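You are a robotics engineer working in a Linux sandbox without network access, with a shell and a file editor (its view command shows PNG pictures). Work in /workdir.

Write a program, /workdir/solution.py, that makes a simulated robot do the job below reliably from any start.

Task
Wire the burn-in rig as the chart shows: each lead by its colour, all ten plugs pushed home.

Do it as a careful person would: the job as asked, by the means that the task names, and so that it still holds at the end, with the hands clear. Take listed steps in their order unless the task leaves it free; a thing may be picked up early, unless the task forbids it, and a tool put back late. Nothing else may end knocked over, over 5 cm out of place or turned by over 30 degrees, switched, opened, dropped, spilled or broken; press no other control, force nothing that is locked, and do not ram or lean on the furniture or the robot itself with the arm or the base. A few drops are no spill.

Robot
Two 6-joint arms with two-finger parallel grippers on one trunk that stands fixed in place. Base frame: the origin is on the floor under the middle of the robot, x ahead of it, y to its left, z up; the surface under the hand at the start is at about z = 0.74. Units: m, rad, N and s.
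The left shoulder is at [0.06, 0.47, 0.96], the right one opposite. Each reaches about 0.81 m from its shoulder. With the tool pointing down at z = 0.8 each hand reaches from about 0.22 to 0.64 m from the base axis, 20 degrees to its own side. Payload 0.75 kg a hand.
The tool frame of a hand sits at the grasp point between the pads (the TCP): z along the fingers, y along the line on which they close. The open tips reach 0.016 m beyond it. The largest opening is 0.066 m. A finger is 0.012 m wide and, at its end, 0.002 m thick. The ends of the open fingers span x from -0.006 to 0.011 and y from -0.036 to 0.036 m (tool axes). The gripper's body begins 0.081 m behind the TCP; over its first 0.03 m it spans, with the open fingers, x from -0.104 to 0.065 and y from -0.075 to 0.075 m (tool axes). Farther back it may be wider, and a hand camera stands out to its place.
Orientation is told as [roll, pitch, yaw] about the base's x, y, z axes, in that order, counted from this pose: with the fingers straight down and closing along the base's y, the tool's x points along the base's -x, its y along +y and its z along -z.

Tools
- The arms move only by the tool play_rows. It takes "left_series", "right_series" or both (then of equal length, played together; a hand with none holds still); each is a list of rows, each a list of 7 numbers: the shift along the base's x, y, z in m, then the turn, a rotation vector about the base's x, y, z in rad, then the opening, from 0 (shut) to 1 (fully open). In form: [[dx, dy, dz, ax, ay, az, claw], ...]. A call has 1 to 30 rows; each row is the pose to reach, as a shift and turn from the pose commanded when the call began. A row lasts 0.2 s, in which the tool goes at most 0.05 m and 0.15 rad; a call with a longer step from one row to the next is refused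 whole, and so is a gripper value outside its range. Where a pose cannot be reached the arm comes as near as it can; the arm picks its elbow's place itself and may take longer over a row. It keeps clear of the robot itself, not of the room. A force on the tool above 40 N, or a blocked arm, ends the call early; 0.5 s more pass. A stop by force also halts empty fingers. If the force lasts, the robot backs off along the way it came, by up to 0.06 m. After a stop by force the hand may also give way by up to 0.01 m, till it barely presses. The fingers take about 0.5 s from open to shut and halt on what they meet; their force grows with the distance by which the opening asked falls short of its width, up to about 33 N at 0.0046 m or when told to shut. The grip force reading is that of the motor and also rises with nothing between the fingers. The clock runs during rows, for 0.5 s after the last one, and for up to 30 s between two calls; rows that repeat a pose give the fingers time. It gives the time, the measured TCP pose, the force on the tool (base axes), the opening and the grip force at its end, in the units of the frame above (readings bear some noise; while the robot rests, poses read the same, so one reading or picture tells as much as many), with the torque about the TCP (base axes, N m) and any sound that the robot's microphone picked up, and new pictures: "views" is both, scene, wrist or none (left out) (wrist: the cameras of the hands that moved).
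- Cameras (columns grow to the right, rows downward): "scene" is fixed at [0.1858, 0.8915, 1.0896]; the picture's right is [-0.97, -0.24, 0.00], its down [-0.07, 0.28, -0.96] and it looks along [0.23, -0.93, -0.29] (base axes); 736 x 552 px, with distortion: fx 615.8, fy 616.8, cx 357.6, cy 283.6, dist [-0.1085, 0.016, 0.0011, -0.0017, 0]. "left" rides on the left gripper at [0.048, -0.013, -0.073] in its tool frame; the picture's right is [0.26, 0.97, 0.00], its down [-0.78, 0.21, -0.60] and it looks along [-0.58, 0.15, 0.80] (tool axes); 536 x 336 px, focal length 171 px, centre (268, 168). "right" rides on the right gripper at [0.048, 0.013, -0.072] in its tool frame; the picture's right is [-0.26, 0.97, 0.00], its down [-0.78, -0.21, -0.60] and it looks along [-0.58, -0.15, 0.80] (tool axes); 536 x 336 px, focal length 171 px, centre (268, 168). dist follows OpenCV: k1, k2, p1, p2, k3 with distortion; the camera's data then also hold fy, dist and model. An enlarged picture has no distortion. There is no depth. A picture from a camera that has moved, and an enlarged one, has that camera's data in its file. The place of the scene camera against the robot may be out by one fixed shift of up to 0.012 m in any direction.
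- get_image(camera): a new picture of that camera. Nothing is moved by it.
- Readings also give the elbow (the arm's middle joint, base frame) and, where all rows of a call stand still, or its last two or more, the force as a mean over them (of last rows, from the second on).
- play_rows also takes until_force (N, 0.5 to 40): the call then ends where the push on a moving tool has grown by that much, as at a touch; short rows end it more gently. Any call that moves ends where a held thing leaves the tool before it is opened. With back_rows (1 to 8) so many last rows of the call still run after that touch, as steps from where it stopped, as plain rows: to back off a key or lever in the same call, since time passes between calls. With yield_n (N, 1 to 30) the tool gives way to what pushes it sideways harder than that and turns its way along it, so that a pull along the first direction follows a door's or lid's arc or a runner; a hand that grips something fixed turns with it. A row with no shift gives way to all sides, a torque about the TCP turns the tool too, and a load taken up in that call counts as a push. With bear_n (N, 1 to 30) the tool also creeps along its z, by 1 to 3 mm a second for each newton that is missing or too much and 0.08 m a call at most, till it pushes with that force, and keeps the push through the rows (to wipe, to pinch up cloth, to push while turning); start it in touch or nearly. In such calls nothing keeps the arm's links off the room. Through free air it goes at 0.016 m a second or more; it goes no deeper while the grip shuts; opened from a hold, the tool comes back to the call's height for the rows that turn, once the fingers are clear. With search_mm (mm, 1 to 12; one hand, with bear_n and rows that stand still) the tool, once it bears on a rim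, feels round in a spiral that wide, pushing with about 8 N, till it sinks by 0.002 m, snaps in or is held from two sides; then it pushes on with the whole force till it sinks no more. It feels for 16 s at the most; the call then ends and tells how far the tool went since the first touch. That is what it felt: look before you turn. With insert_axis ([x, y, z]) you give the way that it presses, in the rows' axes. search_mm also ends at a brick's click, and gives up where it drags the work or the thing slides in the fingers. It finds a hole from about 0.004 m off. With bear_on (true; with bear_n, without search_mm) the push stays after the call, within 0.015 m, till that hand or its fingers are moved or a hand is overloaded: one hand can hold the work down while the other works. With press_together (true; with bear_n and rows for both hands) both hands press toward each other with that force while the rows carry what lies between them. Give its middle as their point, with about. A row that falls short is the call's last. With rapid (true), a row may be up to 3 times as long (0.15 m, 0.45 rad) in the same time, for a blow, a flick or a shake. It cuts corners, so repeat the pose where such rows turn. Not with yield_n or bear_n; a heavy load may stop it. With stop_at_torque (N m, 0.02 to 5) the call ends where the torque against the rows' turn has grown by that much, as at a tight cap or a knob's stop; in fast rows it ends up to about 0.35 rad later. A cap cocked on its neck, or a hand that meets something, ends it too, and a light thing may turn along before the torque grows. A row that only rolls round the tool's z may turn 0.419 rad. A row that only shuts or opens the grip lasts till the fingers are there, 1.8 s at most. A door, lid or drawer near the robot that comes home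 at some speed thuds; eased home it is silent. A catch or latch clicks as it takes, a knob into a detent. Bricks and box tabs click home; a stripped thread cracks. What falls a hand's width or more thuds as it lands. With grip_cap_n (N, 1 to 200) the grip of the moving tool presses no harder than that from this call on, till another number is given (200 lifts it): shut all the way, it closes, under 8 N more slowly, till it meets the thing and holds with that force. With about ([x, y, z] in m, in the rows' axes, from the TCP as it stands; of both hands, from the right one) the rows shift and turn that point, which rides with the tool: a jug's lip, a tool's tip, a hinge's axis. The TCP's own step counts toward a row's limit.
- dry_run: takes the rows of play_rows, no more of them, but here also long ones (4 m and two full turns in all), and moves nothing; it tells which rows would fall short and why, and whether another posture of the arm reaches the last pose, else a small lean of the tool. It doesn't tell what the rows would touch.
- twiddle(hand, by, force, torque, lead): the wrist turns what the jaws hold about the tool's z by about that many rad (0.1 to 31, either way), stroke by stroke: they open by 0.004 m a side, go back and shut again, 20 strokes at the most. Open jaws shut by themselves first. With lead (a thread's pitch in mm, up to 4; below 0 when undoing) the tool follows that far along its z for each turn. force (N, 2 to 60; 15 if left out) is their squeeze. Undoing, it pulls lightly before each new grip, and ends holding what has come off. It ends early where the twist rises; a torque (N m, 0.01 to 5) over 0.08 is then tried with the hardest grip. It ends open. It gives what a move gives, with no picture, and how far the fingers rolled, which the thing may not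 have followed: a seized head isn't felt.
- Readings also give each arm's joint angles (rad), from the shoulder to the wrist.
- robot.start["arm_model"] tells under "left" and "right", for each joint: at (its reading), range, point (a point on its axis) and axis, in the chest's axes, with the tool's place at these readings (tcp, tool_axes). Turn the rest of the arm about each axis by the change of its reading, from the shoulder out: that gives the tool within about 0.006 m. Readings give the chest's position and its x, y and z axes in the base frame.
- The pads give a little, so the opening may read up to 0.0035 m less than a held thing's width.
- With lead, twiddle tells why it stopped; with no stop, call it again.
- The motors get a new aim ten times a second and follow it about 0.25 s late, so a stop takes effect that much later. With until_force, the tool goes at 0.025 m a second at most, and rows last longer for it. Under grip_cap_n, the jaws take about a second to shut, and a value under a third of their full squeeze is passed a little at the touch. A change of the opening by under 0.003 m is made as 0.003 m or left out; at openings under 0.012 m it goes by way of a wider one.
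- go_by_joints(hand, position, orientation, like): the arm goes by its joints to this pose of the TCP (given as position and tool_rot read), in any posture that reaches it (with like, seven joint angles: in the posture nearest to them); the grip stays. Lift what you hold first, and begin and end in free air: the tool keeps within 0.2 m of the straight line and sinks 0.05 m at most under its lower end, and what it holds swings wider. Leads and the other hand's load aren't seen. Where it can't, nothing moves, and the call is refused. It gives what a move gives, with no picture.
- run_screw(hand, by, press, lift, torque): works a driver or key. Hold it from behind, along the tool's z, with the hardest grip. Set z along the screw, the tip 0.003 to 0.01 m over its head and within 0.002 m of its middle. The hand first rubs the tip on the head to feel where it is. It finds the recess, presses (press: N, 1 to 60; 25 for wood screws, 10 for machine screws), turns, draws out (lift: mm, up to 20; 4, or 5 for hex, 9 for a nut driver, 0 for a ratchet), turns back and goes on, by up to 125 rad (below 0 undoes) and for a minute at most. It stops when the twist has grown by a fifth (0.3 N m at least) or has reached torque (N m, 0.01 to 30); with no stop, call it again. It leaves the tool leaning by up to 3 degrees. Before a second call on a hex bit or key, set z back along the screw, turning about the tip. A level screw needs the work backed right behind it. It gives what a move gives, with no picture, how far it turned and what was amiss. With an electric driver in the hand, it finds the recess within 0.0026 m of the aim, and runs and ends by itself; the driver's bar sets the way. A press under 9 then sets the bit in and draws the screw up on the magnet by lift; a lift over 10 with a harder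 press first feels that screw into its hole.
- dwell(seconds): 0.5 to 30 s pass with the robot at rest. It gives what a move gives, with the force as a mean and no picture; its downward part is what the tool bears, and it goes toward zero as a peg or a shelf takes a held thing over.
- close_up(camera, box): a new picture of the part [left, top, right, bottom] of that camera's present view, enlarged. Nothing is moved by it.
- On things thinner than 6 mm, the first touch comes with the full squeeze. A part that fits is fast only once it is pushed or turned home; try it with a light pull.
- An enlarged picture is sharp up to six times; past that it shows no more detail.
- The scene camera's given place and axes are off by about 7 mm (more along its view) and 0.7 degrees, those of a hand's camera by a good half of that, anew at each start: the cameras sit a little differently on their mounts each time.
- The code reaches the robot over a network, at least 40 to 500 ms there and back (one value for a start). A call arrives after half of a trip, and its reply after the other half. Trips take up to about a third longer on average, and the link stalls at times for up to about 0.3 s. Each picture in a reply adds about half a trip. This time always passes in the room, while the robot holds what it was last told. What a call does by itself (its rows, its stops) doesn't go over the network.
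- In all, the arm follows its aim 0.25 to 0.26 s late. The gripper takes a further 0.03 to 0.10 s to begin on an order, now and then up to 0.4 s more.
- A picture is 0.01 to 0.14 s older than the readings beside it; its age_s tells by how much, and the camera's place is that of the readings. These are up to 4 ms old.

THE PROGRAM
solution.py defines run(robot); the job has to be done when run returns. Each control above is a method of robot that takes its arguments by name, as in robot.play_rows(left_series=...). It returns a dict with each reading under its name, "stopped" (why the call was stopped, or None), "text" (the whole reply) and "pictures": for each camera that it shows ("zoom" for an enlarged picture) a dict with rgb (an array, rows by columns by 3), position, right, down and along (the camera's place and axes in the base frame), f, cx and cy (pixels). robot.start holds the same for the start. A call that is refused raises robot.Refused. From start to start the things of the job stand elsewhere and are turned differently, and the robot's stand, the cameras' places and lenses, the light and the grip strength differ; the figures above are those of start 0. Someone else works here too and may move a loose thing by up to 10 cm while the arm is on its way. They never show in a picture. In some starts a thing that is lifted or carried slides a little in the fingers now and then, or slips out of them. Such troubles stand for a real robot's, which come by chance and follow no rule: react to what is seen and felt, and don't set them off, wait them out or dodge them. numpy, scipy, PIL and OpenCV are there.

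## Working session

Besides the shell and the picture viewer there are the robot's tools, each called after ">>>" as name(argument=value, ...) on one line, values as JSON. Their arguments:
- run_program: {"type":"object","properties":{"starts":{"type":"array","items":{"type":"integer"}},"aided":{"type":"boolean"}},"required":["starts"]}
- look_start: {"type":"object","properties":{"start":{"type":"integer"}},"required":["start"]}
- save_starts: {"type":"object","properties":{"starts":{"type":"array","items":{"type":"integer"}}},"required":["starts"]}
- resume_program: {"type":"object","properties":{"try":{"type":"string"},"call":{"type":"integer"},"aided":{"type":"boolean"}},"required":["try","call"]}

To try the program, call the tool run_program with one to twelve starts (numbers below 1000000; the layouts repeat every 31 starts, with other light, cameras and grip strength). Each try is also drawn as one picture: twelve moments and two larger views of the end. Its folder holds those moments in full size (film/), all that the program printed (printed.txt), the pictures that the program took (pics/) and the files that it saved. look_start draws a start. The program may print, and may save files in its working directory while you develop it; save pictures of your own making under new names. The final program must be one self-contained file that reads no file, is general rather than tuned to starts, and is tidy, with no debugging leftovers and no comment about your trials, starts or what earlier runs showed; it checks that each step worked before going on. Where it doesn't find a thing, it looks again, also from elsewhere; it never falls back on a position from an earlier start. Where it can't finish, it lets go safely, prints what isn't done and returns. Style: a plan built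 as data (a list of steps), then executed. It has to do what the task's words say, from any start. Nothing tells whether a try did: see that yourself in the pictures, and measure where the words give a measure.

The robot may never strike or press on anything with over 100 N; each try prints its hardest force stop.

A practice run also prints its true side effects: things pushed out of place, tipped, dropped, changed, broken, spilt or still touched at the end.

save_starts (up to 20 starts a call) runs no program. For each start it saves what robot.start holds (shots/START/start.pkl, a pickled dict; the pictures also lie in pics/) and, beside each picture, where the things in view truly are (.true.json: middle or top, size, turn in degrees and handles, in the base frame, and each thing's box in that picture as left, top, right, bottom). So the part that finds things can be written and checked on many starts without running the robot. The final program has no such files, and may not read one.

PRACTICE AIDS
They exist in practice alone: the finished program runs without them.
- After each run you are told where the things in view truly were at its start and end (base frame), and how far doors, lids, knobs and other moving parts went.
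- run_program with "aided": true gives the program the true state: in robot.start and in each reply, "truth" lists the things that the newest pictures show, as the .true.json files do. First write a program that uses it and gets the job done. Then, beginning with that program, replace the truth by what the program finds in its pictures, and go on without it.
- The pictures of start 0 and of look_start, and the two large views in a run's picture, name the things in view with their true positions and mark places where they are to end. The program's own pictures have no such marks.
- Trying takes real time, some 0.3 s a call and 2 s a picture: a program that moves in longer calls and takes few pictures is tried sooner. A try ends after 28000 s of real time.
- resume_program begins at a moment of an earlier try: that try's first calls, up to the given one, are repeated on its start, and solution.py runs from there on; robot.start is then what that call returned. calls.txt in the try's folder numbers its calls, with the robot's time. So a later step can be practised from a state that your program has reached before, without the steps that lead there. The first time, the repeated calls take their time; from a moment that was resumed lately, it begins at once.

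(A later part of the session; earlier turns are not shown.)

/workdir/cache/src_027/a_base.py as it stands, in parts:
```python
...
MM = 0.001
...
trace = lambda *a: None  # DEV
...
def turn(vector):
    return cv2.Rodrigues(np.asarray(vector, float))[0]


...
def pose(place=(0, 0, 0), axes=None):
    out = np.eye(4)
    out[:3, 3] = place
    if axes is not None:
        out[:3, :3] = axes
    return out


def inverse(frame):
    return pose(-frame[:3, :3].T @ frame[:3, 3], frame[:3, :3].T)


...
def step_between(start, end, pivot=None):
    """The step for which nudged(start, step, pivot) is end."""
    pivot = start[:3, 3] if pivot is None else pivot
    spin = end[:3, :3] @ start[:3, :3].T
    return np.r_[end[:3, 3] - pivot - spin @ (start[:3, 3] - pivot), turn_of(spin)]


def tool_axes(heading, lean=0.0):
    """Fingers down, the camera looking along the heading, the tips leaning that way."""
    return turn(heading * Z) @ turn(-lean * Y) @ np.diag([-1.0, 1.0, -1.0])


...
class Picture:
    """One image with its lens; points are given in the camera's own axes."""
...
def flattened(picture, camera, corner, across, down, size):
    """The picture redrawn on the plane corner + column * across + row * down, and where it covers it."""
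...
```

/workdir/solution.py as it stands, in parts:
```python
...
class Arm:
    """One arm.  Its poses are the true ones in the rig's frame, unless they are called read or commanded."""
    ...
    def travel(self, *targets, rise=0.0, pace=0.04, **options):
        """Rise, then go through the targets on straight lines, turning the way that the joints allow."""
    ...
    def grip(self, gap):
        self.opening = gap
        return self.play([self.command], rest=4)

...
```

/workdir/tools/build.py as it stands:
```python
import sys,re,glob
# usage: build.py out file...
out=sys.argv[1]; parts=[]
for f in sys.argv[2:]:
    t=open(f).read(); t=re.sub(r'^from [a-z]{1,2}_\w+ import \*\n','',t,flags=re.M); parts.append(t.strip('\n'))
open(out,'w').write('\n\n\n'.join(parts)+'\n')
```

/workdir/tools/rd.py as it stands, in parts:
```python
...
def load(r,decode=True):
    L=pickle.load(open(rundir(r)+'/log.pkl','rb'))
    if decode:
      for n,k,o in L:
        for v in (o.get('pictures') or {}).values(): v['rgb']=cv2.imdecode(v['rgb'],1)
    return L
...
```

```bash
cd /workdir; grep -v -E "spot|sight|label|held|PROBE|near|push|chart" runs/028_start20/trace.txt | grep -E "TRY|GRIP|gripped|laid|TUG|STOP|FAILED|SEATED|cannot|NOT|place|close" | sed -n '/TRY yellow DOCK B/,$p' | cut -c1-170 | head -120
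```

```text
 402 #226 TRY yellow DOCK B
 415 #251 close 0.94 [ 0.4 -0.6 4.3] 10.61 0.01 0.00 0.51
 415 #251 place 2.17 ([-90. 285. 6.] 90.00)
 424 #254 close 0.79 [ 0.2 1. -1.7] 8.95 0.00 0.00 0.51
 424 #254 GRIP [-51. 304.1 8.9] 94.53 0.00 0.51 (left relay 39.00 0.00 3.14 -1.16 7.00 8.50)
 424 #254 place 2.19 ([-90. 285. 6.] 90.00)
 442 #254 gripped 3.20 2.66 [-4.3 1.5 1.7 3.6 2.2 2.1]
 456 #254 laid 3.20 [ 0.6 -2. 0.5 2.2 -0.7 -9.5]
 460 #254 TRY yellow DOCK B
 467 #277 place 2.66 ([-75. 345. 6.] 90.00)
 476 #280 close 0.69 [1.4 0.9 7.4] 14.74 0.00 -0.21 0.40
 476 #280 NOT PICKED False
 476 #280 NO GRIP ([-104.8 286.2 7.4] 118.35 0.00 -0.60)
 487 #285 TUG 18 [-0.1 0.3 0. ] ([-63.5 214.4 14.4] (left relay 14.00 0 0 0 16.00 8.50)) [-124.5 243.5 2. ]
 506 #285 gripped 1.60 0.00 [ 2.3 -1.2 0.8 -13.5 -3.9 4.7]
 516 #285 laid 1.60 [-1.9 1.4 -0. 0.3 1.5 3.5]
 519 #285 TRY yellow DOCK B
 522 #305 place 3.70 ([-60. 345. 6.] -45.00)
 528 #307 close 0.92 [ 0.4 0.1 -1.5] 9.60 0.01 0.00 -1.55
 528 #307 GRIP [-138.4 318.3 9.6] 99.39 0.00 -1.55 (left relay 39.00 0.00 0 1.55 12.00 8.50)
 528 #307 place 3.70 ([-60. 345. 6.] -45.00)
 542 #307 gripped 5.80 0.00 [-0.3 -0.5 1. -3.4 -3.7 0.6]
 561 #307 laid 5.80 [ 0.4 -1.6 2.2 -3.6 -0.1 -6.1]
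 564 #307 TRY yellow DOCK B
 571 #330 place 2.18 ([-120. 225. 6.] -45.00)
 575 #332 place 2.18 ([-120. 225. 6.] -45.00)
 580 #334 close 0.90 [-0.4 1.3 0.2] 10.17 0.04 0.00 -1.18
 580 #334 GRIP [-84.7 353.7 10.2] 10.52 0.00 -1.18 (left relay 14.00 0.00 0 1.57 12.00 8.50)
 580 #334 place 2.25 ([-120. 210. 6.] -45.00)
 594 #334 gripped 10.90 1.27 [-1. 0.5 1.6 6.6 4.9 1.2]
 612 #334 laid 10.90 [ 0.5 0. 0.4 2.5 1.8 -6.3]
 615 #334 TRY yellow DOCK B
 622 #354 place 2.19 ([-150. 150. 6.] -45.00)
 628 #356 close 0.94 [-0.2 1. -1.2] 9.72 -0.01 0.00 1.55
 628 #356 GRIP [-140.3 285.8 9.7] 10.88 0.00 1.55 (left relay 14.00 0.00 0 -1.57 12.00 8.50)
 628 #356 place 2.07 ([-120. 135. 6.] 0.00)
 643 #356 gripped 10.90 -1.58 [ 1.4 -0.8 -1.9 -0.9 -2.4 0. ]
 661 #356 laid 10.90 [ 0.4 -2.3 0.9 -1.1 0.4 2.1]
 664 #356 TRY yellow DOCK B
 670 #378 place 4.49 ([-150. 360. 6.] 0.00)
 676 #380 place 4.59 ([-150. 360. 6.] 0.00)
 681 #382 close 0.94 [-0.4 0.6 -1.1] 9.39 0.01 0.00 1.55
 681 #382 GRIP [-168.4 216.6 9.4] 40.25 0.00 1.55 (left relay 7.00 0.00 0 -1.57 12.00 8.50)
 681 #382 place 2.86 ([-150. 75. 6.] 0.00)
 697 #382 gripped 10.90 -1.29 [-0.3 -1.1 -2.3 -2.8 -0. -7.7]
 713 #382 laid 10.90 [-0.3 -2.1 1.8 0.3 -1.2 -0.6]
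 716 #382 TRY yellow DOCK B
 722 #402 place 5.82 ([-120. 360. 6.] 0.00)
 728 #404 place 5.87 ([-120. 360. 6.] 0.00)
 733 #406 close 0.94 [-0.4 0.6 -1.9] 8.97 0.00 0.00 1.54
 733 #406 GRIP [-200.4 99.1 9. ] 82.63 0.00 1.54 (left relay 21.00 0.00 0 -1.57 12.00 1.50)
 733 #406 place 5.87 ([-120. 360. 6.] 0.00)
 750 #406 gripped 10.90 -2.26 [-0. 1.6 -2.6 2.8 2.4 -0.6]
 774 #406 laid 10.90 [-1.5 -0.3 1.7 -3.9 5.3 -5.9]
 778 #406 TRY yellow DOCK B
 783 #429 place 4.73 ([-60. 405. 6.] 0.00)
 790 #431 close 0.94 [ 0.1 0.5 -1.6] 8.91 0.01 0.00 -1.56
 790 #431 GRIP [-120.8 346.4 8.9] 5.70 0.00 -1.56 (left relay 21.00 0.00 0 1.57 12.00 8.50)
 790 #431 place 5.83 ([-60. 405. 6.] -45.00)
 800 #431 gripped 10.90 -1.69 [-1.6 -0.1 -1.8 1.4 3.8 0.1]
 815 #431 laid 10.90 [ 1.1 -1.5 1.4 -0.1 1.3 -5. ]
 819 #431 TRY yellow DOCK B
 825 #448 place 6.80 ([-120. 360. 6.] 0.00)
 833 #450 close 0.94 [-1. 0.9 -2.3] 9.16 0.01 0.00 -1.57
 833 #450 GRIP [-82.1 378.2 9.2] -12.01 0.00 -1.57 (left relay 14.00 0.00 0 1.57 12.00 8.50)
 833 #450 place 6.33 ([-120. 225. 6.] -45.00)
 849 #450 gripped 10.90 -2.57 [ 0.1 -1.5 -2.6 -2.7 -2.2 -6. ]
 865 #450 laid 10.90 [ 0.9 -1.5 1.2 -6.1 -3.2 -7.7]
 868 #450 TRY yellow DOCK B
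 875 #469 place 4.62 ([-180. 135. 6.] 0.00)
 881 #471 close 0.88 [ 0. 0.3 -1.5] 9.42 -0.01 0.00 1.55
 881 #471 GRIP [-170.8 231.9 9.4] 31.53 0.00 1.55 (left relay 7.00 0.40 0 -1.57 12.00 8.50)
 881 #471 place 5.70 ([-180. 135. 6.] -45.00)
 896 #471 gripped 10.90 -1.26 [-0.4 0. -1.3 -1.4 -0.5 -3.3]
 915 #471 laid 10.90 [-0. -0.3 1.6 2. -8.4 -4.5]
 918 #471 TRY yellow DOCK B
 925 #496 place 7.25 ([-195. 345. 6.] 45.00)
 932 #498 place 6.98 ([-195. 345. 6.] 45.00)
 937 #500 close 0.94 [-0.5 0.9 -2. ] 8.91 -0.01 0.00 1.55
 937 #500 GRIP [-203.3 158.9 8.9] 66.51 0.00 1.55 (left relay 21.00 0.00 0 -1.57 12.00 1.50)
 937 #500 place 9.06 ([-120. 360. 6.] 0.00)
 955 #500 gripped 10.90 -2.03 [-1.2 -0.5 -2.1 -1.3 -0.4 -2.1]
 980 #500 laid 10.90 [-1.6 -1. 1.7 0.9 0.4 2. ]
 983 #500 TRY yellow DOCK B
 989 #526 place 5.79 ([-180. 345. 6.] 0.00)
 996 #528 close 0.90 [-0.1 0.6 -0.2] 8.86 0.01 0.00 -1.54
 996 #528 GRIP [-121.2 360.2 8.9] -1.00 0.00 -1.54 (left relay 14.00 0.00 0 1.57 12.00 8.50)
 996 #528 place 5.71 ([-180. 345. 6.] 0.00)
1012 #528 gripped 10.90 -0.79 [ 0.9 -3.3 -1.1 -8.9 -2.4 -3.6]
1025 #528 laid 10.90 [-1.3 -7.4 6.4 -1.4 -0. -3.9]
1029 #528 FAILED plug the yellow lead into DOCK B
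1029 #528 TRY green DOCK C
1043 #553 place 2.75 ([ -90. -330. 6.] -45.00)
1047 #555 close 0.98 [ -0.7 2.2 -12.1] 4.52 0.07 0.00 0.00
1047 #555 GRIP [-139.3 -245.9 4.5] -81.34 0.00 0.00 (right relay 39.00 0.00 0 -0.43 7.00 8.50)
1047 #555 place 1.92 ([-195. -240. 6.] -90.00)
1069 #555 gripped 6.10 1.61 [-0.9 -1.3 2.2 -4.2 5.7 0.1]
1081 #555 laid 6.10 [-0.2 0.3 0.5 2.4 -3.5 2.5]
1084 #555 TRY green DOCK C
1092 #580 close 0.98 [-0.9 -0.5 -5.9] 4.55 0.17 0.00 0.00
1092 #580 GRIP [-200.6 -244. 4.5] -98.81 0.00 0.00 (right direct 14.00 0.45 0.00 0.00 12.00 8.50)
1109 #580 gripped 18.90 0.00 [-0.4 -0.1 2. 1.4 0.1 6.2]
1151 #600 SEATED DOCK C
1151 #600 TRY white SOURCE DC
1161 #624 close 0.96 [0.5 3.7 3.6] 9.83 -0.00 0.00 0.00
1161 #624 GRIP [-143.3 -345.1 9.8] -84.68 0.00 0.00 (right direct 14.00 0.45 0.00 0.00 12.00 8.50)
1170 #624 gripped 10.60 -2.90 [-1.6 -0.6 -2.8 2.1 7.6 -1.9]
1215 #637 SEATED SOURCE DC
1215 #637 TRY white POWER DC
1227 #661 close 0.96 [ 1.2 -0.4 0. ] 5.86 -0.00 0.00 0.00
1227 #661 GRIP [-106.2 319.4 5.9] 112.80 0.00 0.00 (left direct 14.00 0.35 0.00 0.00 12.00 8.50)
1237 #661 gripped 10.60 0.00 [-1. 2.1 0.9 7.7 5.2 6.7]
1276 #676 SEATED POWER DC
1276 #676 TRY red SOURCE 3
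1283 #698 place 3.01 ([-165. -270. 6.] -45.00)
1289 #700 close 1.00 [1.2 0.4 1.4] 6.82 0.01 0.00 0.00
1289 #700 GRIP [-256. -228.1 6.8] -100.61 0.00 0.00 (right relay 39.00 0.40 0 -0.55 12.00 8.50)
1289 #700 place 3.00 ([-165. -270. 6.] -45.00)
1309 #700 gripped 2.20 3.68 [ 3.1 1. 1. 6.2 -6.5 -1.7]
1322 #700 laid 2.20 [-0.7 0. 0.3 3.8 -0.9 -1.2]
```

```bash
cd /workdir; cat tools/calls.py tools/pics.py; python - <<'EOF'
import glob,re
for d in sorted(glob.glob('runs/02[5678]_*')):
    try: T=open(d+'/trace.txt').read().split('\n')
    except: continue
    col=None; seq=[]
    for l in T:
        w=l.split()[2:]
        if not w: continue
        if w[0]=='TRY':
            if (w[1],w[3])!=col:
                if any(abs(r)>0.75 for r,_,_ in seq): print(d,col,seq)
                seq=[]
            col=(w[1],w[3])
        if w[0]=='GRIP':
            m=re.match(r'.*\] (\S+) (\S+) (\S+) \((\S+) (\S+) (\S+) (\S+) (\S+) (\S+)',l); seq.append([float(m[3]),m[6][:2],None])
        if w[0]=='gripped' and seq: seq[-1][2]=float(w[1])
    if any(abs(r)>0.75 for r,_,_ in seq): print(d,col,seq)
EOF
```

```text
from rd import *
r=sys.argv[1]; L=load(r,False); a,b=map(int,sys.argv[2:4])
for i in range(a,b):
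    n,k,o=L[i]
    if n=='play_rows':
        s='left' if 'left_series' in k else 'right'; R=np.array(k[s+'_series'])
        print(i,'%.0f'%o['time'],s[0],len(R),k.get('until_force',''),(R[-1,:3]*1000).round(),(np.array(o[s+'_position'])*1000).round(),o[s+'_wrist_force'],o[s+'_finger_gap'],str(o['stopped'] or '')[:60])
    else: print(i,n)
# usage: pics.py run:start:idx,idx ...
from rd import *
ims=[]
for arg in sys.argv[1:]:
    r,s,idx=arg.split(':'); L=load(f'{r}:{s}',False); T=open(rundir(f'{r}:{s}')+'/trace.txt').read().split('\n')
    for i in map(int,idx.split(',')):
        for v in (L[i][2].get('pictures') or {}).values():
            im=up(cv2.imdecode(v['rgb'],1)[...,::-1].copy()); im=cv2.resize(im,(402,252),interpolation=cv2.INTER_AREA); cv2.putText(im,f'{s}:{i}',(4,20),0,0.6,(0,0,255),2); ims.append(im)
        for l in T:
            if f'#{i} ' in l and any(w in l for w in ('spot','GRIP','TRY','held')): print(s,l[:130])
n=min(4,len(ims)); ims+=[np.zeros_like(ims[0])]*(-len(ims)%n)
cv2.imwrite('/workdir/v/t.png',np.vstack([np.hstack(ims[i:i+n]) for i in range(0,len(ims),n)]))
runs/026_start17 ('blue', 'D') [[1.56, '14', 10.9], [0.0, '14', 18.7]]
runs/027_start1 ('yellow', 'B') [[0.0, '21', 18.9], [1.42, '39', None], [0.0, '21', 5.7], [0.0, '50', 1.5], [0.0, '14', 18.8]]
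runs/028_start20 ('yellow', 'B') [[0.51, '39', 1.6], [-1.55, '39', 5.8], [-1.18, '14', 10.9], [1.55, '14', 10.9], [1.55, '7.', 10.9], [1.54, '21', 10.9], [-1.56, '21', 10.9], [-1.57, '14', 10.9], [1.55, '7.', 10.9], [1.55, '21', 10.9], [-1.54, '14', 10.9]]
runs/028_start24 ('yellow', 'B') [[-1.57, '21', 10.9], [0.0, '14', 18.7]]
```

```bash
cd /workdir/tools; python pics.py 28:20:330,334,354,356,378,382,402,406,431
```

```text
20  571 #330 spot red 1.00 0.99 [-157.4 319.2 5.1] 84.00 0.00 0.00
20  571 #330 spot yellow 1.00 0.93 [-70.5 354.4 10. ] 6.00 0.00 -1.24
20  571 #330 spot white 1.00 0.73 [-113.7 332.1 5.9] 108.00 0.00 0.00
20  571 #330 spot white 0.92 0.57 [ 16.7 425. 5.9] 186.00 0.00 0.00
20  580 #334 GRIP [-84.7 353.7 10.2] 10.52 0.00 -1.18 (left relay 14.00 0.00 0 1.57 12.00 8.50)
20  615 #334 TRY yellow DOCK B
20  622 #354 spot yellow 1.00 0.92 [-126.4 287.5 10.9] 12.00 0.00 -1.10
20  628 #356 GRIP [-140.3 285.8 9.7] 10.88 0.00 1.55 (left relay 14.00 0.00 0 -1.57 12.00 8.50)
20  664 #356 TRY yellow DOCK B
20  670 #378 spot yellow 1.00 0.91 [ 1.4 83.3 22.2] 0.00 0.00 0.00
20  670 #378 spot yellow 1.00 0.89 [-157.3 225. 10.5] 42.00 0.00 -1.07
20  681 #382 GRIP [-168.4 216.6 9.4] 40.25 0.00 1.55 (left relay 7.00 0.00 0 -1.57 12.00 8.50)
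20  716 #382 TRY yellow DOCK B
20  722 #402 spot yellow 1.00 0.94 [-198.2 112.4 10.9] 84.00 0.00 -1.10
20  722 #402 spot yellow 1.00 0.95 [ 1.2 84.1 22.5] 0.00 0.00 0.12
20  722 #402 spot blue 1.00 0.90 [ 0.8 41.1 22.9] 0.00 0.00 0.00
20  733 #406 GRIP [-200.4 99.1 9. ] 82.63 0.00 1.54 (left relay 21.00 0.00 0 -1.57 12.00 1.50)
20  778 #406 TRY yellow DOCK B
20  790 #431 GRIP [-120.8 346.4 8.9] 5.70 0.00 -1.56 (left relay 21.00 0.00 0 1.57 12.00 8.50)
20  819 #431 TRY yellow DOCK B
```

View /workdir/v/t.png

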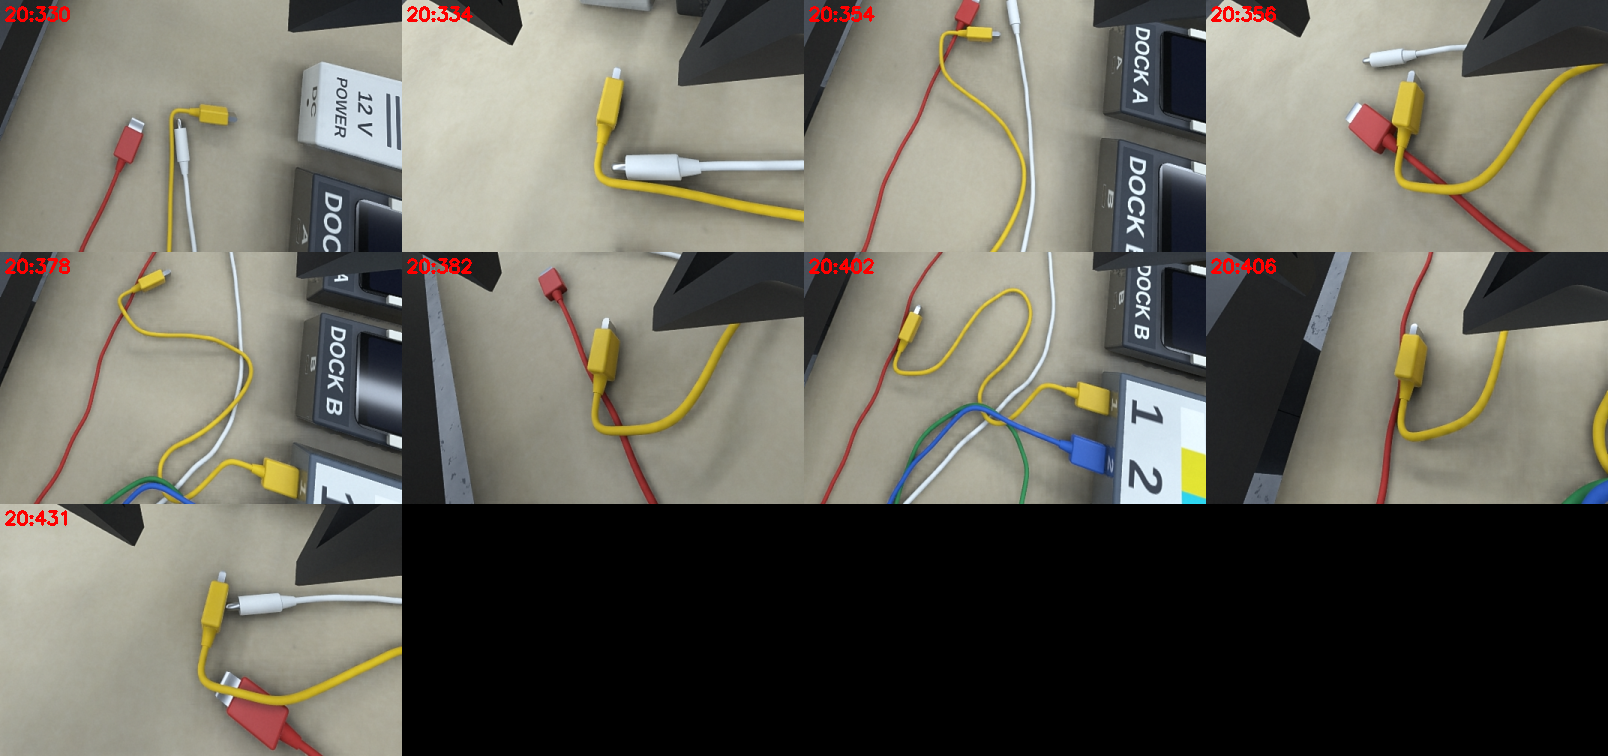

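```bash
cd /workdir; grep -v -E "spot|sight|label|held|PROBE|near|push|chart" runs/028_start26/trace.txt | sed -n '/TRY red SOURCE 3/,$p' | grep -v -E " place |lowered| grip " | cut -c1-175 | head -100; grep "spot green" runs/028_start26/trace.txt | cut -c1-110 | awk 'NR%3==1' | head -30
```

```text
 621 #344 TRY red SOURCE 3
 633 #368 close 0.97 [ 0.5 -0.5 0.4] 5.81 0.00 0.00 0.00
 633 #368 GRIP [-158.5 -193.6 5.8] -72.98 0.00 0.00 (right relay 39.00 0.00 0 -0.43 7.00 8.50)
 646 #368 gripped 0.00 1.61 [ 2.5 0.4 6. -0.4 2.5 -2.6]
 650 #368 NOT PICKED True
 650 #368 TRY red SOURCE 3
 658 #382 close 0.98 [ 0.1 -0.4 0.5] 5.81 0.00 0.00 0.00
 658 #382 GRIP [-161.3 -194.6 5.8] -72.98 0.00 0.00 (right relay 7.00 0.20 0 -0.11 7.00 8.50)
 674 #382 NOT PICKED True
 674 #382 TRY red SOURCE 3
 687 #398 close 0.93 [ 0.4 -1.2 1.6] 6.88 0.01 0.00 0.00
 687 #398 GRIP [-161.7 -195.2 6.9] -72.57 0.00 0.00 (right relay 39.00 0.00 3.14 -0.43 12.00 8.50)
 707 #398 gripped 0.00 2.75 [ 1.4 -0. 4.3 -1.7 6.8 2.5]
 710 #398 NOT PICKED True
 710 #398 TRY red SOURCE 3
 718 #416 NO GRIP ([-166.2 -197.1 5.3] -75.37 0.00 0.00)
 724 #420 TUG 20 [-0.2 -0.2 0. ] ([-170.1 84.6 17.3] (left relay 14.00 0 0 0.35 16.00 8.50)) [-131.3 131.8 2. ]
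 747 #420 gripped 0.00 2.92 [-1. 2.5 0.7 4.2 7.2 -7.3]
 750 #420 TRY red SOURCE 3
 764 #437 close 0.99 [-0.1 -0.8 0.1] 5.27 0.00 0.00 0.00
 764 #437 GRIP [-166.5 -198.1 5.3] -75.45 0.00 0.00 (right relay 14.00 0.00 0 -0.11 12.00 8.50)
 780 #437 gripped 19.00 0.66 [ 2.7 2. 4.7 0.4 -4.2 -0.9]
 792 #437 laid 19.00 [ 0.1 -2.4 0.3 -8.8 -1. -2.8]
 796 #437 TRY red SOURCE 3
 804 #458 close 0.99 [-0. -0.6 -0.1] 5.10 0.00 0.00 0.00
 804 #458 GRIP [-102.7 -165.3 5.1] -42.09 0.00 0.00 (right direct 14.00 0.45 0.00 0.00 12.00 8.50)
 819 #458 gripped 18.90 0.00 [-0.3 1.1 0.8 1.3 -0.5 -3.7]
 853 #475 HEARD snap
 854 #475 snap [ 0.5 0.1 -0.3 -6.2 3. 10.4]
 857 #475 SEATED SOURCE 3
 857 #475 TRY red DOCK A
 871 #497 close 0.96 [0.3 0.7 0.2] 5.39 -0.00 0.00 0.00
 871 #497 GRIP [-207.1 337.4 5.4] 93.76 0.00 0.00 (left relay 39.00 0.00 0 0.74 7.00 8.50)
 887 #497 gripped 5.80 3.20 [ 0.9 1.6 1.2 -0.7 2.6 5.1]
 888 #497 STOP stopped in row 1 (left hand): the force on the tool passed its limit at 40 N (the readings are from after the stop); the commanded pose is now the measured one
 888 #497 laid 0.00 [ 1.2 1. 3.2 -1.6 2.5 3.1]
 891 #497 TRY red DOCK A
 900 #513 close 0.97 [ 0.4 -0.1 0.3] 5.66 0.01 0.00 0.00
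 900 #513 GRIP [-212.1 339.4 5.7] 97.03 0.00 0.00 (left relay 50.00 0.20 0 0.74 12.00 8.50)
 920 #513 gripped 0.00 5.48 [ 0.7 1.6 -0.7 -1.5 2.9 1.3]
 923 #513 NOT PICKED True
 923 #513 TRY red DOCK A
 932 #533 close 0.96 [0.3 0.2 0.3] 5.62 0.01 0.00 0.00
 932 #533 GRIP [-212.1 339.5 5.6] 96.50 0.00 0.00 (left relay 39.00 0.20 0 0.74 12.00 8.50)
 951 #533 gripped 0.00 5.48 [-3.2 -1.5 -1.8 -0.8 -1.8 0.5]
 954 #533 NOT PICKED True
 954 #533 TRY red DOCK A
 967 #553 close 0.90 [-1.3 1.6 0.5] 5.85 -0.02 0.00 0.00
 967 #553 GRIP [-214.6 343.2 5.8] 94.32 0.00 0.00 (left relay 50.00 0.00 3.14 0.74 12.00 8.50)
 983 #553 gripped 2.70 5.48 [-1.5 -0.5 -0.2 -2.3 2.2 -1.4]
1004 #553 laid 2.70 [ 0.3 0.5 1.2 -3.5 -3.1 -1.5]
1007 #553 TRY red DOCK A
1024 #581 close 0.98 [-0.2 0.3 -0.2] 5.30 0.00 0.00 0.00
1024 #581 GRIP [-60. 334.8 5.3] 8.15 0.00 0.00 (left direct 14.00 0.45 0.00 0.00 12.00 8.50)
1035 #581 gripped 18.90 0.00 [ 0.4 -1.5 0.7 -0.8 1.9 -3.2]
1066 #595 HEARD snap
1067 #595 snap [ 1.1 0.1 -0.3 -1.3 -1. -1.4]
1070 #595 SEATED DOCK A
1070 #595 TRY green DOCK C
1087 #620 close 0.99 [ 0.5 -0.3 1.4] 6.60 0.00 0.00 0.00
1087 #620 NO GRIP ([-215. -327.7 6.6] -89.51 0.00 0.00)
1095 #624 TUG 21 [-0.2 -0.3 0. ] None False
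1095 #624 TRY green DOCK C
1103 #628 close 0.99 [ 0.3 -0.4 1.2] 6.61 0.00 0.00 0.00
1103 #628 NO GRIP ([-215.1 -327.9 6.6] -89.53 0.00 0.00)
1111 #632 TUG 17 [-0.2 -0.3 0. ] None False
1111 #632 TRY green DOCK C
1119 #636 close 0.99 [ 1. -0.6 1.5] 6.82 -0.00 0.00 0.00
1119 #636 GRIP [-214.7 -327.6 6.8] -89.73 0.00 0.00 (right relay 39.00 0.20 0 -0.74 12.00 8.50)
1139 #636 gripped 0.00 5.48 [ 0.6 0.4 1.1 -0.9 -2.4 1.6]
1142 #636 NOT PICKED True
1142 #636 TRY green DOCK C
1145 #653 NO GRIP ([-218.3 -327.2 5.4] -89.65 0.00 0.00)
1152 #657 TUG 17 [-0.2 -0.3 0. ] None False
1152 #657 TRY green DOCK C
1155 #659 NO GRIP ([-217.8 -327. 5.3] -89.53 0.00 0.00)
1162 #663 TUG 20 [-0.2 -0.3 0. ] None False
1162 #663 TRY green DOCK C
1165 #665 NO GRIP ([-218.2 -327. 5.4] -89.54 0.00 0.00)
1172 #669 TUG 19 [-0.2 -0.3 0. ] None False
1172 #669 TRY green DOCK C
1176 #671 NO GRIP ([-217.5 -327.1 5.3] -89.75 0.00 0.00)
1183 #675 TUG 19 [-0.2 -0.3 0. ] None False
1183 #675 TRY green DOCK C
1186 #677 NO GRIP ([-217.9 -327.5 5.4] -89.60 0.00 0.00)
1193 #681 TUG 19 [-0.2 -0.3 0. ] None False
1193 #681 TRY green DOCK C
1196 #683 NO GRIP ([-218.4 -327. 5.3] -89.62 0.00 0.00)
1203 #687 TUG 19 [-0.2 -0.3 0. ] None False
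1203 #687 TRY green DOCK C
1206 #689 NO GRIP ([-217.9 -327. 5.4] -89.52 0.00 0.00)
1213 #693 TUG 17 [-0.2 -0.3 0. ] None False
1213 #693 TRY green DOCK C
1216 #695 NO GRIP ([-217.9 -326.8 5.4] -89.66 0.00 0.00)
1223 #699 TUG 19 [-0.2 -0.3 0. ] None False
1223 #699 TRY green DOCK C
1226 #701 NO GRIP ([-218.3 -326.7 5.4] -89.71 0.00 0.00)
1234 #705 TUG 19 [-0.2 -0.3 0. ] None False
1234 #705 FAILED plug the green lead into DOCK C
1234 #705 TRY green SOURCE 4
  35 #20 spot green 1.00 0.96 [-222.1 228.7 5.2] 90.00 0.00 0.00
 427 #238 spot green 1.00 0.97 [-215.4 -341.2 5.2] 270.00 0.00 0.00
1095 #624 spot green 1.00 0.99 [-215.3 -340.9 5.3] 270.00 0.00 0.00
1114 #634 spot green 1.00 0.99 [-215.6 -341. 5.4] 270.00 0.00 0.00
1155 #659 spot green 1.00 0.97 [-217.7 -341. 5.3] 270.00 0.00 0.00
1172 #669 spot green 1.00 0.97 [-218. -341.4 5.3] 270.00 0.00 0.00
1186 #677 spot green 1.00 0.98 [-217.8 -341.5 5.4] 270.00 0.00 0.00
1203 #687 spot green 1.00 0.99 [-217.9 -341. 5.4] 270.00 0.00 0.00
1216 #695 spot green 1.00 0.98 [-217.9 -340.8 5.4] 270.00 0.00 0.00
1234 #705 spot green 1.00 0.98 [-217.7 -341. 5.3] 270.00 0.00 0.00
1258 #714 spot green 1.00 0.99 [-222. 229.1 5.2] 90.00 0.00 0.00
1282 #724 spot green 1.00 0.97 [-221.6 229.2 5. ] 90.00 0.00 0.00
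1301 #732 spot green 1.00 0.95 [-221.4 229.8 5.1] 90.00 0.00 0.00
1326 #742 spot green 1.00 0.95 [-221.8 229. 5.1] 90.00 0.00 0.00
1345 #750 spot green 1.00 0.94 [-221.6 229.3 5. ] 90.00 0.00 0.00
1369 #760 spot green 1.00 0.96 [-221.3 229.5 5.1] 90.00 0.00 0.00
1388 #768 spot green 1.00 0.95 [-221.9 229.1 5. ] 90.00 0.00 0.00
1412 #778 spot green 1.00 0.96 [-221.9 229.3 5. ] 90.00 0.00 0.00
```

View /workdir/runs/028_start26/film.png

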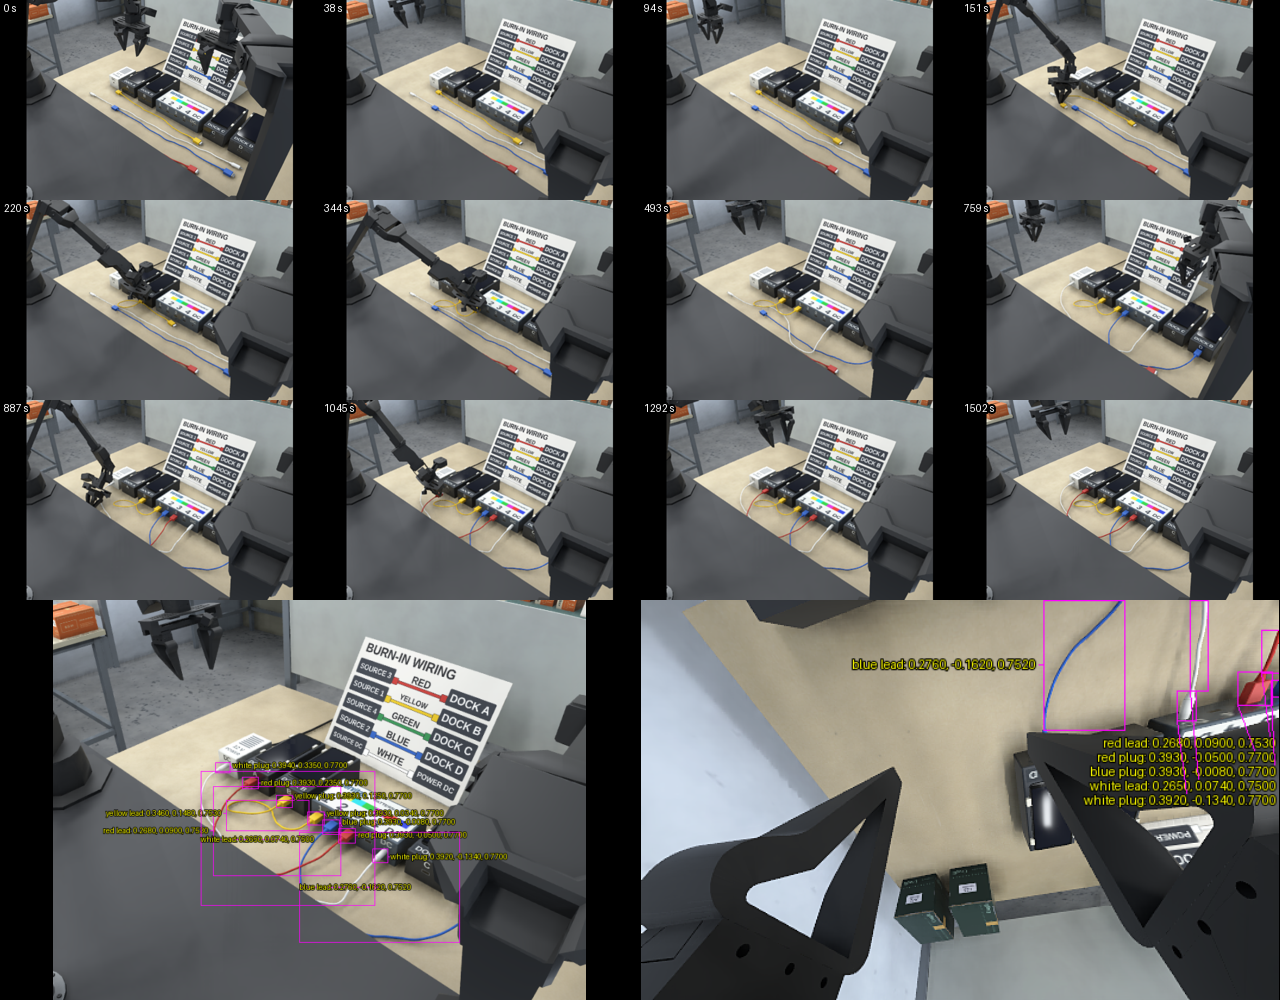

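```bash
cd /workdir/tools; python pics.py 28:26:20,368,497,513,620,624,714,718 >/dev/null; cat stand2.py; sed -n 1,22p stand.py
```

```text
from rd import *
from g_plan import *
from scipy.optimize import least_squares
B=pickle.load(open('/workdir/cache/stand.pkl','rb'))
P=np.array([b[0] for b in B]); print(len(B))
def dist(p,P):
    x0,z0=0.17,p[0]; r1,z1=p[1],p[2]
    S=p[3:].reshape(-1,4); S=np.r_[S,S*[1,-1,1,1]]
    c=np.einsum('nij,kj->nki',P[:,:3,:3],S[:,:3])+P[:,None,:3,3]
    def edge(u,v): return np.hypot(np.maximum(u,0),np.maximum(v,0))+np.minimum(np.maximum(u,v),0)
    d=np.minimum(edge(c[...,0]-x0,c[...,2]-z0),edge(np.hypot(c[...,0]-0.06,c[...,1]-0.47)-r1,z1-c[...,2]))
    return (d-S[:,3]).min(1)
rng=np.random.default_rng(0); best=None
for t in range(40):
    S=np.array([[0,0.02,0.0,0.02],[0,0.04,-0.05,0.03],[0.04,0.01,-0.08,0.03],[0,0.03,-0.11,0.04],[-0.03,0,-0.17,0.05]])+rng.normal(0,0.012,(5,4))
    p=np.r_[0.83+rng.normal(0,0.02),0.11,0.85+rng.normal(0,0.05),S.ravel()]
    r=least_squares(lambda p:dist(p,P)*1000,p,loss='soft_l1',f_scale=2,x_scale=0.01)
    if best is None or r.cost<best.cost: best=r
print(best.cost,best.x[:3],'\n',best.x[3:].reshape(-1,4)*1000); d=dist(best.x,P)*1000
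print(np.percentile(d,[0,1,5,25,50,75,95,99,100]))
for i in np.argsort(-abs(d))[:10]: print(B[i][1:],B[i][0][0,3],d[i])
from rd import *
import re,collections
from g_plan import *
D=pickle.load(open('/workdir/runs/021_start2/out.pkl','rb'))
st=pickle.load(open('/workdir/shots/2/start.pkl','rb')); a=Arm(Fake(st),'left')
B=[]; c=collections.Counter()
for y,h,l,r,z,cm,rd,o in D:
    t=o['text']; m=re.search(r'row (\d+): ([^;]*); short by ([\d.]+) m',t)
    if not m: continue
    axes=turn(h*Z)@turn(r*X)@tool_axes(0,l)
    if m[2].startswith('the arm wo'):
        x=0.36-0.01*(int(m[1])-1)+float(m[3]); B.append((pose([x,y,z],axes),y,h,l,r,z))
    else:
        x=0.36-0.01*(int(m[1])-1); j=a.solve(pose([x,y,z],axes)); c[m[2][:8],m[1]=='1',j is None]+=1
        if j is not None: print(y,h,l,r,z,m[1],m[2][:8],j)
print(c)
pickle.dump(B,open('/workdir/cache/stand.pkl','wb'))
cl=np.array([clearance(a,b[0],0.03,()) if 0 else 0 for b in B])
a.base=pose([-5,0,0])
cl=np.array([clearance(a,a.base@b[0],0.03,()) for b in B])*1000
print(np.percentile(cl,[0,5,25,50,75,95,100]))
for i in np.argsort(-cl)[:14]: print(B[i][1:],B[i][0][0,3],cl[i])
```

View /workdir/v/t.png

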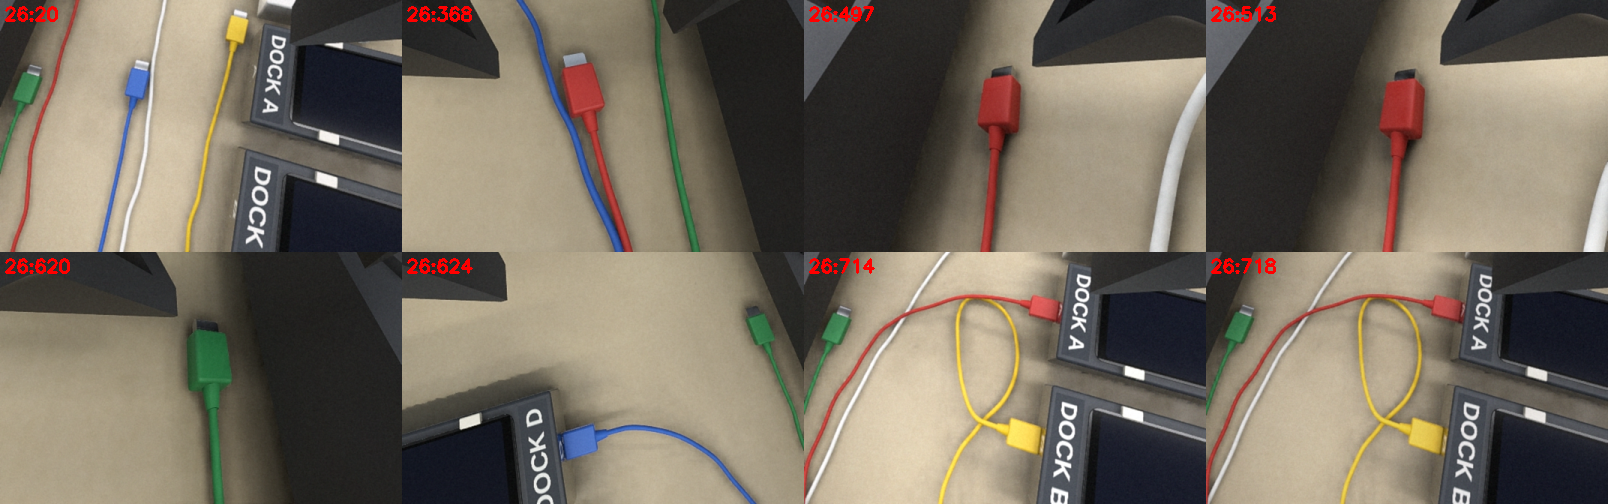

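```bash
cd /workdir/tools; grep -l dry_run *.py; cat exp12.py; cat mkexp.py | head -30; python - <<'EOF'
from rd import *
from h_job import *
L=load('28:26',False)
for i in (497,513,620,368):
    o=L[i][2]; st=o['state']; v=list(o['pictures'].values())[0]; v=dict(v,rgb=cv2.imdecode(v['rgb'],1)); p=Picture(v)
    cam=inverse(st['base'])@st['camera']
    y0=cam[1,3]
    im,seen=flattened(p,cam,np.array([0.26,y0+0.12,0.74]),-0.5*MM*Y,-0.5*MM*X,(480,240))
    cv2.imwrite(f'/workdir/v/w{i}.png',im[...,::-1])
    g=im.mean(2); print(i,cam[:3,3],[round(0.26-0.0005*(130+np.argmin(np.diff(cv2.GaussianBlur(g,(0,0),1)[130:,c]))),4) for c in range(40,480,60) if seen[200,c]])
cv2.imwrite('/workdir/v/t.png',np.vstack([np.hstack([cv2.imread(f'/workdir/v/w{i}.png') for i in r]) for r in ((497,513),(620,368))]))
EOF
```

```text
exp10.py
np.set_printoptions(precision=1, suppress=True, linewidth=250)
def run(robot):
    self=make(robot)
    ahead, across = self.base[0, :3], -self.sign * self.base[1, :3]
    start, command, joints = self.read, self.command, self.joints
    axes, points, tool = self.chain(joints)
    slopes = twists(axes, points, tool[:3, 3])
    def goal(f,s,w=np.zeros(6),r=np.zeros(6)):
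        advance = ahead * (step_between(start,self.read)[:3] @ ahead)
        strain = np.linalg.solve(slopes, slide(advance)+r) + (slide(f*ahead+s*across)+w) @ slopes / STIFFNESS
        return self.chain(joints + strain)[2] @ inverse(tool) @ command
    def lag(g): return abs(heading_of(self.wrist(g)) - heading_of(self.wrist(self.read)))
    def rep(*a): print(*a,step_between(start,self.read)/MM,self.force,self.reply.get('heard'),str(self.reply['stopped'])[:70],self.reply['time'])
    for f in (4,8,11):
        g=goal(f,-3); self.play(self.line(self.command,g,0.012),rest=2); rep(f,'%.3f'%lag(g))
    E=np.eye(6)
    for name,w,r in [(n+str(s),s*w,s*r) for n,w,r in (('roll',0*E[0],0.05*E[3]),('pitch',0*E[0],0.05*E[4]),('yaw',0*E[0],0.05*E[5]),('up',5*E[2],0*E[0])) for s in (1,-1)]:
        g=goal(11,-3,w,r); l=lag(g)
        ok=self.play(self.line(self.command,g,0.012),rest=2); rep(name,'%.3f'%l)
        if not ok or self.heard_snap: break
# usage: mkexp.py run:start call side body.py  -> solution.py that resumes with an Arm
from rd import *
from c_arm import *
import subprocess
r,call,side,body=sys.argv[1:5]; call=int(call); L=load(r,False); st=dict(L[0][2]); st['pictures']={k:dict(v,rgb=cv2.imdecode(v['rgb'],1)) for k,v in st['pictures'].items()}
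a=Arm(Fake(st),side)
for n,k,o in L[1:call+1]:
    if n=='play_rows' and side+'_series' in k:
        a.take(o); a.command=a.read if o['stopped'] else nudged(a.command,np.array(k[side+'_series'][-1][:6]))
    if 'state' in o and k['camera']==side: state=o['state']
print('cmd-read',step_between(a.read,a.command)*1000)
head=f'''
from numpy import array, float32
def make(robot):
    class R: pass
    r=R(); r.start=dict(robot.start, arm_model={st['arm_model']!r}); r.start['chest position']={list(st['chest position'])!r}
    r.start['pictures']={{'{side}':dict(rgb=np.zeros((336,536,3)),f=171,cx=268,cy=168,position=[0,0,0],right=[1,0,0],down=[0,1,0],along=[0,0,1])}}
    a=Arm(r,'{side}'); a.robot=robot; a.command=nudged(a.read,np.array({list(map(float,step_between(a.read,a.command)))})); a.opening=0
    a.base=np.array({state['base'].tolist()})
    return a
'''
open('/tmp/head.py','w').write(head)
subprocess.run(['python','/workdir/tools/build.py','/workdir/solution.py']+sorted(glob.glob('/workdir/src/[a-c]_*.py'))+['/tmp/head.py',body])
497 [0.29 0.22 0.88] [np.float64(0.182), np.float64(0.175), np.float64(0.1775), np.float64(0.1785)]
513 [0.29 0.23 0.87] [np.float64(0.148), np.float64(0.175), np.float64(0.1925), np.float64(0.1485)]
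620 [ 0.28 -0.3   0.88] [np.float64(0.1935), np.float64(0.193), np.float64(0.1805), np.float64(0.181)]
368 [ 0.28 -0.18  0.91] [np.float64(0.161), np.float64(0.161), np.float64(0.161), np.float64(0.161), np.float64(0.1835)][ WARN:0@0.414] global loadsave.cpp:1063 imwrite_ Unsupported depth image for selected encoder is fallbacked to CV_8U.
```

View /workdir/v/t.png

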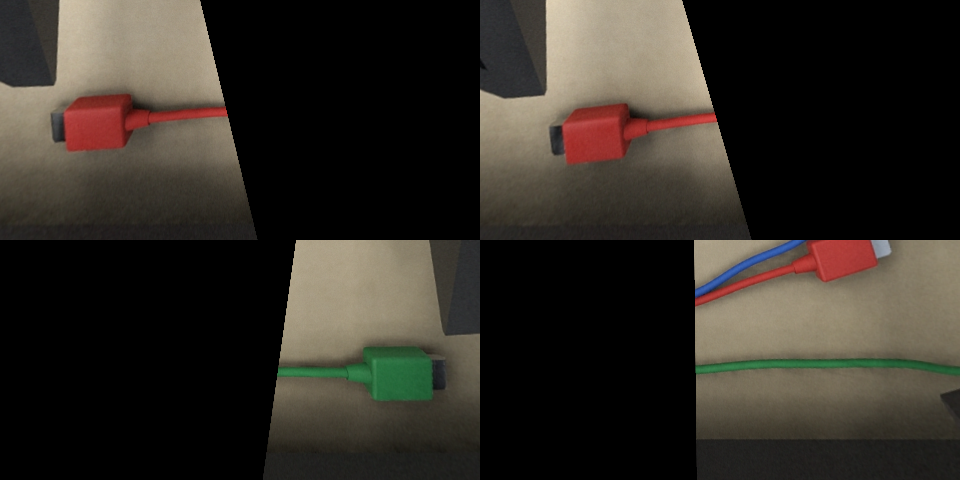

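```bash
cd /workdir/tools; cat exp10.py; ls /workdir/runs/021_start2 /workdir/runs/028_start26; head -c 600 /workdir/runs/028_start26/calls.txt; grep -n -i -E "self|body|stand|itself" /workdir/runs/028_start2*/trace.txt | head
```

```text
import pickle
def run(robot):
    a=Arm(robot,'left'); b=Arm(robot,'right'); out=[]
    b.travel(pose([0.3,-0.45,1.0],tool_axes(0)))
    for y in (0.05,0.17,0.3,0.43,0.55):
      for heading in (0,0.8,1.57,-0.8,-1.57,-2.4,-3.14):
        a.travel(pose([0.36,y,0.9],tool_axes(heading)))
        for lean,roll in ((0,0),(0.45,0),(0.2,0.25),(0.2,-0.25),(0,0.43),(0,-0.43)):
            axes=turn(heading*Z)@turn(roll*X)@tool_axes(0,lean)
            for z in (0.755,0.80):
                rows=[[*map(float,step_between(a.command,pose([x,y,z],axes))),0.45] for x in np.arange(0.36,0.10,-0.01)]
                try: o=robot.dry_run(left_series=rows); out.append((y,heading,lean,roll,z,a.command,a.read,{k:v for k,v in o.items() if k!='pictures'}))
                except robot.Refused as e: out.append((y,heading,lean,roll,z,a.command,a.read,str(e)))
    pickle.dump(out,open('out.pkl','wb'))
/workdir/runs/021_start2:
calls.txt
film
film.png
out.pkl
pics
printed.txt
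solution.py

/workdir/runs/028_start26:
calls.txt
film
film.png
log.pkl
pics
printed.txt
solution.py
trace.txt
1 3.1 s play_rows
2 5.7 s play_rows
3 9.4 s play_rows
4 11.5 s play_rows
5 11.8 s get_image
6 14.0 s play_rows
7 14.2 s get_image
8 18.2 s play_rows
9 18.4 s get_image
10 19.1 s close_up
11 22.0 s play_rows
12 22.2 s get_image
13 25.1 s play_rows
14 25.3 s get_image
15 28.5 s play_rows
16 28.7 s get_image
17 31.8 s play_rows
18 32.0 s close_up
19 34.7 s play_rows
20 34.9 s close_up
21 37.7 s play_rows
22 38.0 s close_up
23 41.2 s play_rows
24 41.4 s close_up
25 45.8 s play_rows
26 49.5 s play_rows
27 51.7 s play_rows
28 51.9 s get_image
29 54.1 s play_rows
30 54.4 s get_image
31 58.3 s play_ro
```

```bash
cd /workdir; cp solution.py cache/dev_028.py; cat > tools/exp15.py <<'EOF'
import pickle
def run(robot):
    a=Arm(robot,'left'); b=Arm(robot,'right'); out=[]
    b.travel(pose([0.3,-0.45,1.0],tool_axes(0)))
    for y in (0.05,0.3):
      for heading in (0,0.8,1.57,-0.8,-1.57,-2.4,-3.14):
        a.travel(pose([0.33,y,0.9],tool_axes(heading)))
        for gap in (0.066,0.025,0.0):
          a.grip(gap)
          for tilt in (0,0.3,0.5,0.7):
            axes=turn(tilt*Y)@tool_axes(heading)
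            rows=[[*map(float,step_between(a.command,pose([x,y,0.755],axes))),gap/0.066] for x in np.arange(0.30,0.10,-0.01)]
            try: o=robot.dry_run(left_series=rows); out.append((y,heading,gap,tilt,axes,o['text']))
            except robot.Refused as e: out.append((y,heading,gap,tilt,axes,str(e)))
    pickle.dump(out,open('out.pkl','wb'))
EOF
python tools/build.py solution.py src/[a-c]_*.py tools/exp15.py; python -c "
import sys; sys.path[:0]=['src']
from a_base import *
print((turn(0.5*Y)@tool_axes(0))[:,2])"
```

```text
[-0.47942554  0.         -0.87758256]
```

>>> run_program(starts=[26])

```text
start 26: the program ran to its end; ended at 176 s after 228 calls; force stops 0; side effects: none; picture: runs/029_start26/film.png
truly, at the start (base frame, m): red lead middle [0.225, 0.025, 0.743]; red plug middle [0.199, 0.295, 0.746], turned 5.0 degrees; red plug middle [0.251, -0.246, 0.746], turned -175.0 degrees; yellow lead middle [0.379, 0.048, 0.743]; yellow plug middle [0.388, 0.279, 0.746], turned -2.0 degrees; yellow plug middle [0.369, -0.183, 0.746], turned 178.0 degrees; green lead middle [0.189, -0.106, 0.743]; green plug middle [0.193, -0.377, 0.746], turned -179.0 degrees; blue lead middle [0.307, -0.072, 0.743]; blue plug middle [0.297, 0.199, 0.746], turned 2.0 degrees; blue plug middle [0.317, -0.344, 0.746], turned -178.0 degrees; white lead middle [0.328, 0.005, 0.742]; white plug middle [0.295, 0.36, 0.746], turned 5.0 degrees; white plug middle [0.36, -0.35, 0.746], turned -175.0 degrees
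truly, at the end (base frame, m): red lead middle [0.225, 0.025, 0.743]; red plug middle [0.199, 0.295, 0.746], turned 5.0 degrees; red plug middle [0.251, -0.246, 0.746], turned -175.0 degrees; yellow lead middle [0.379, 0.048, 0.743]; yellow plug middle [0.388, 0.279, 0.746], turned -2.0 degrees; yellow plug middle [0.369, -0.183, 0.746], turned 178.0 degrees; blue lead middle [0.307, -0.072, 0.743]; blue plug middle [0.297, 0.199, 0.746], turned 2.0 degrees; blue plug middle [0.317, -0.344, 0.746], turned -178.0 degrees; white lead middle [0.328, 0.005, 0.742]; white plug middle [0.295, 0.36, 0.746], turned 5.0 degrees; white plug middle [0.36, -0.35, 0.746], turned -175.0 degrees
```

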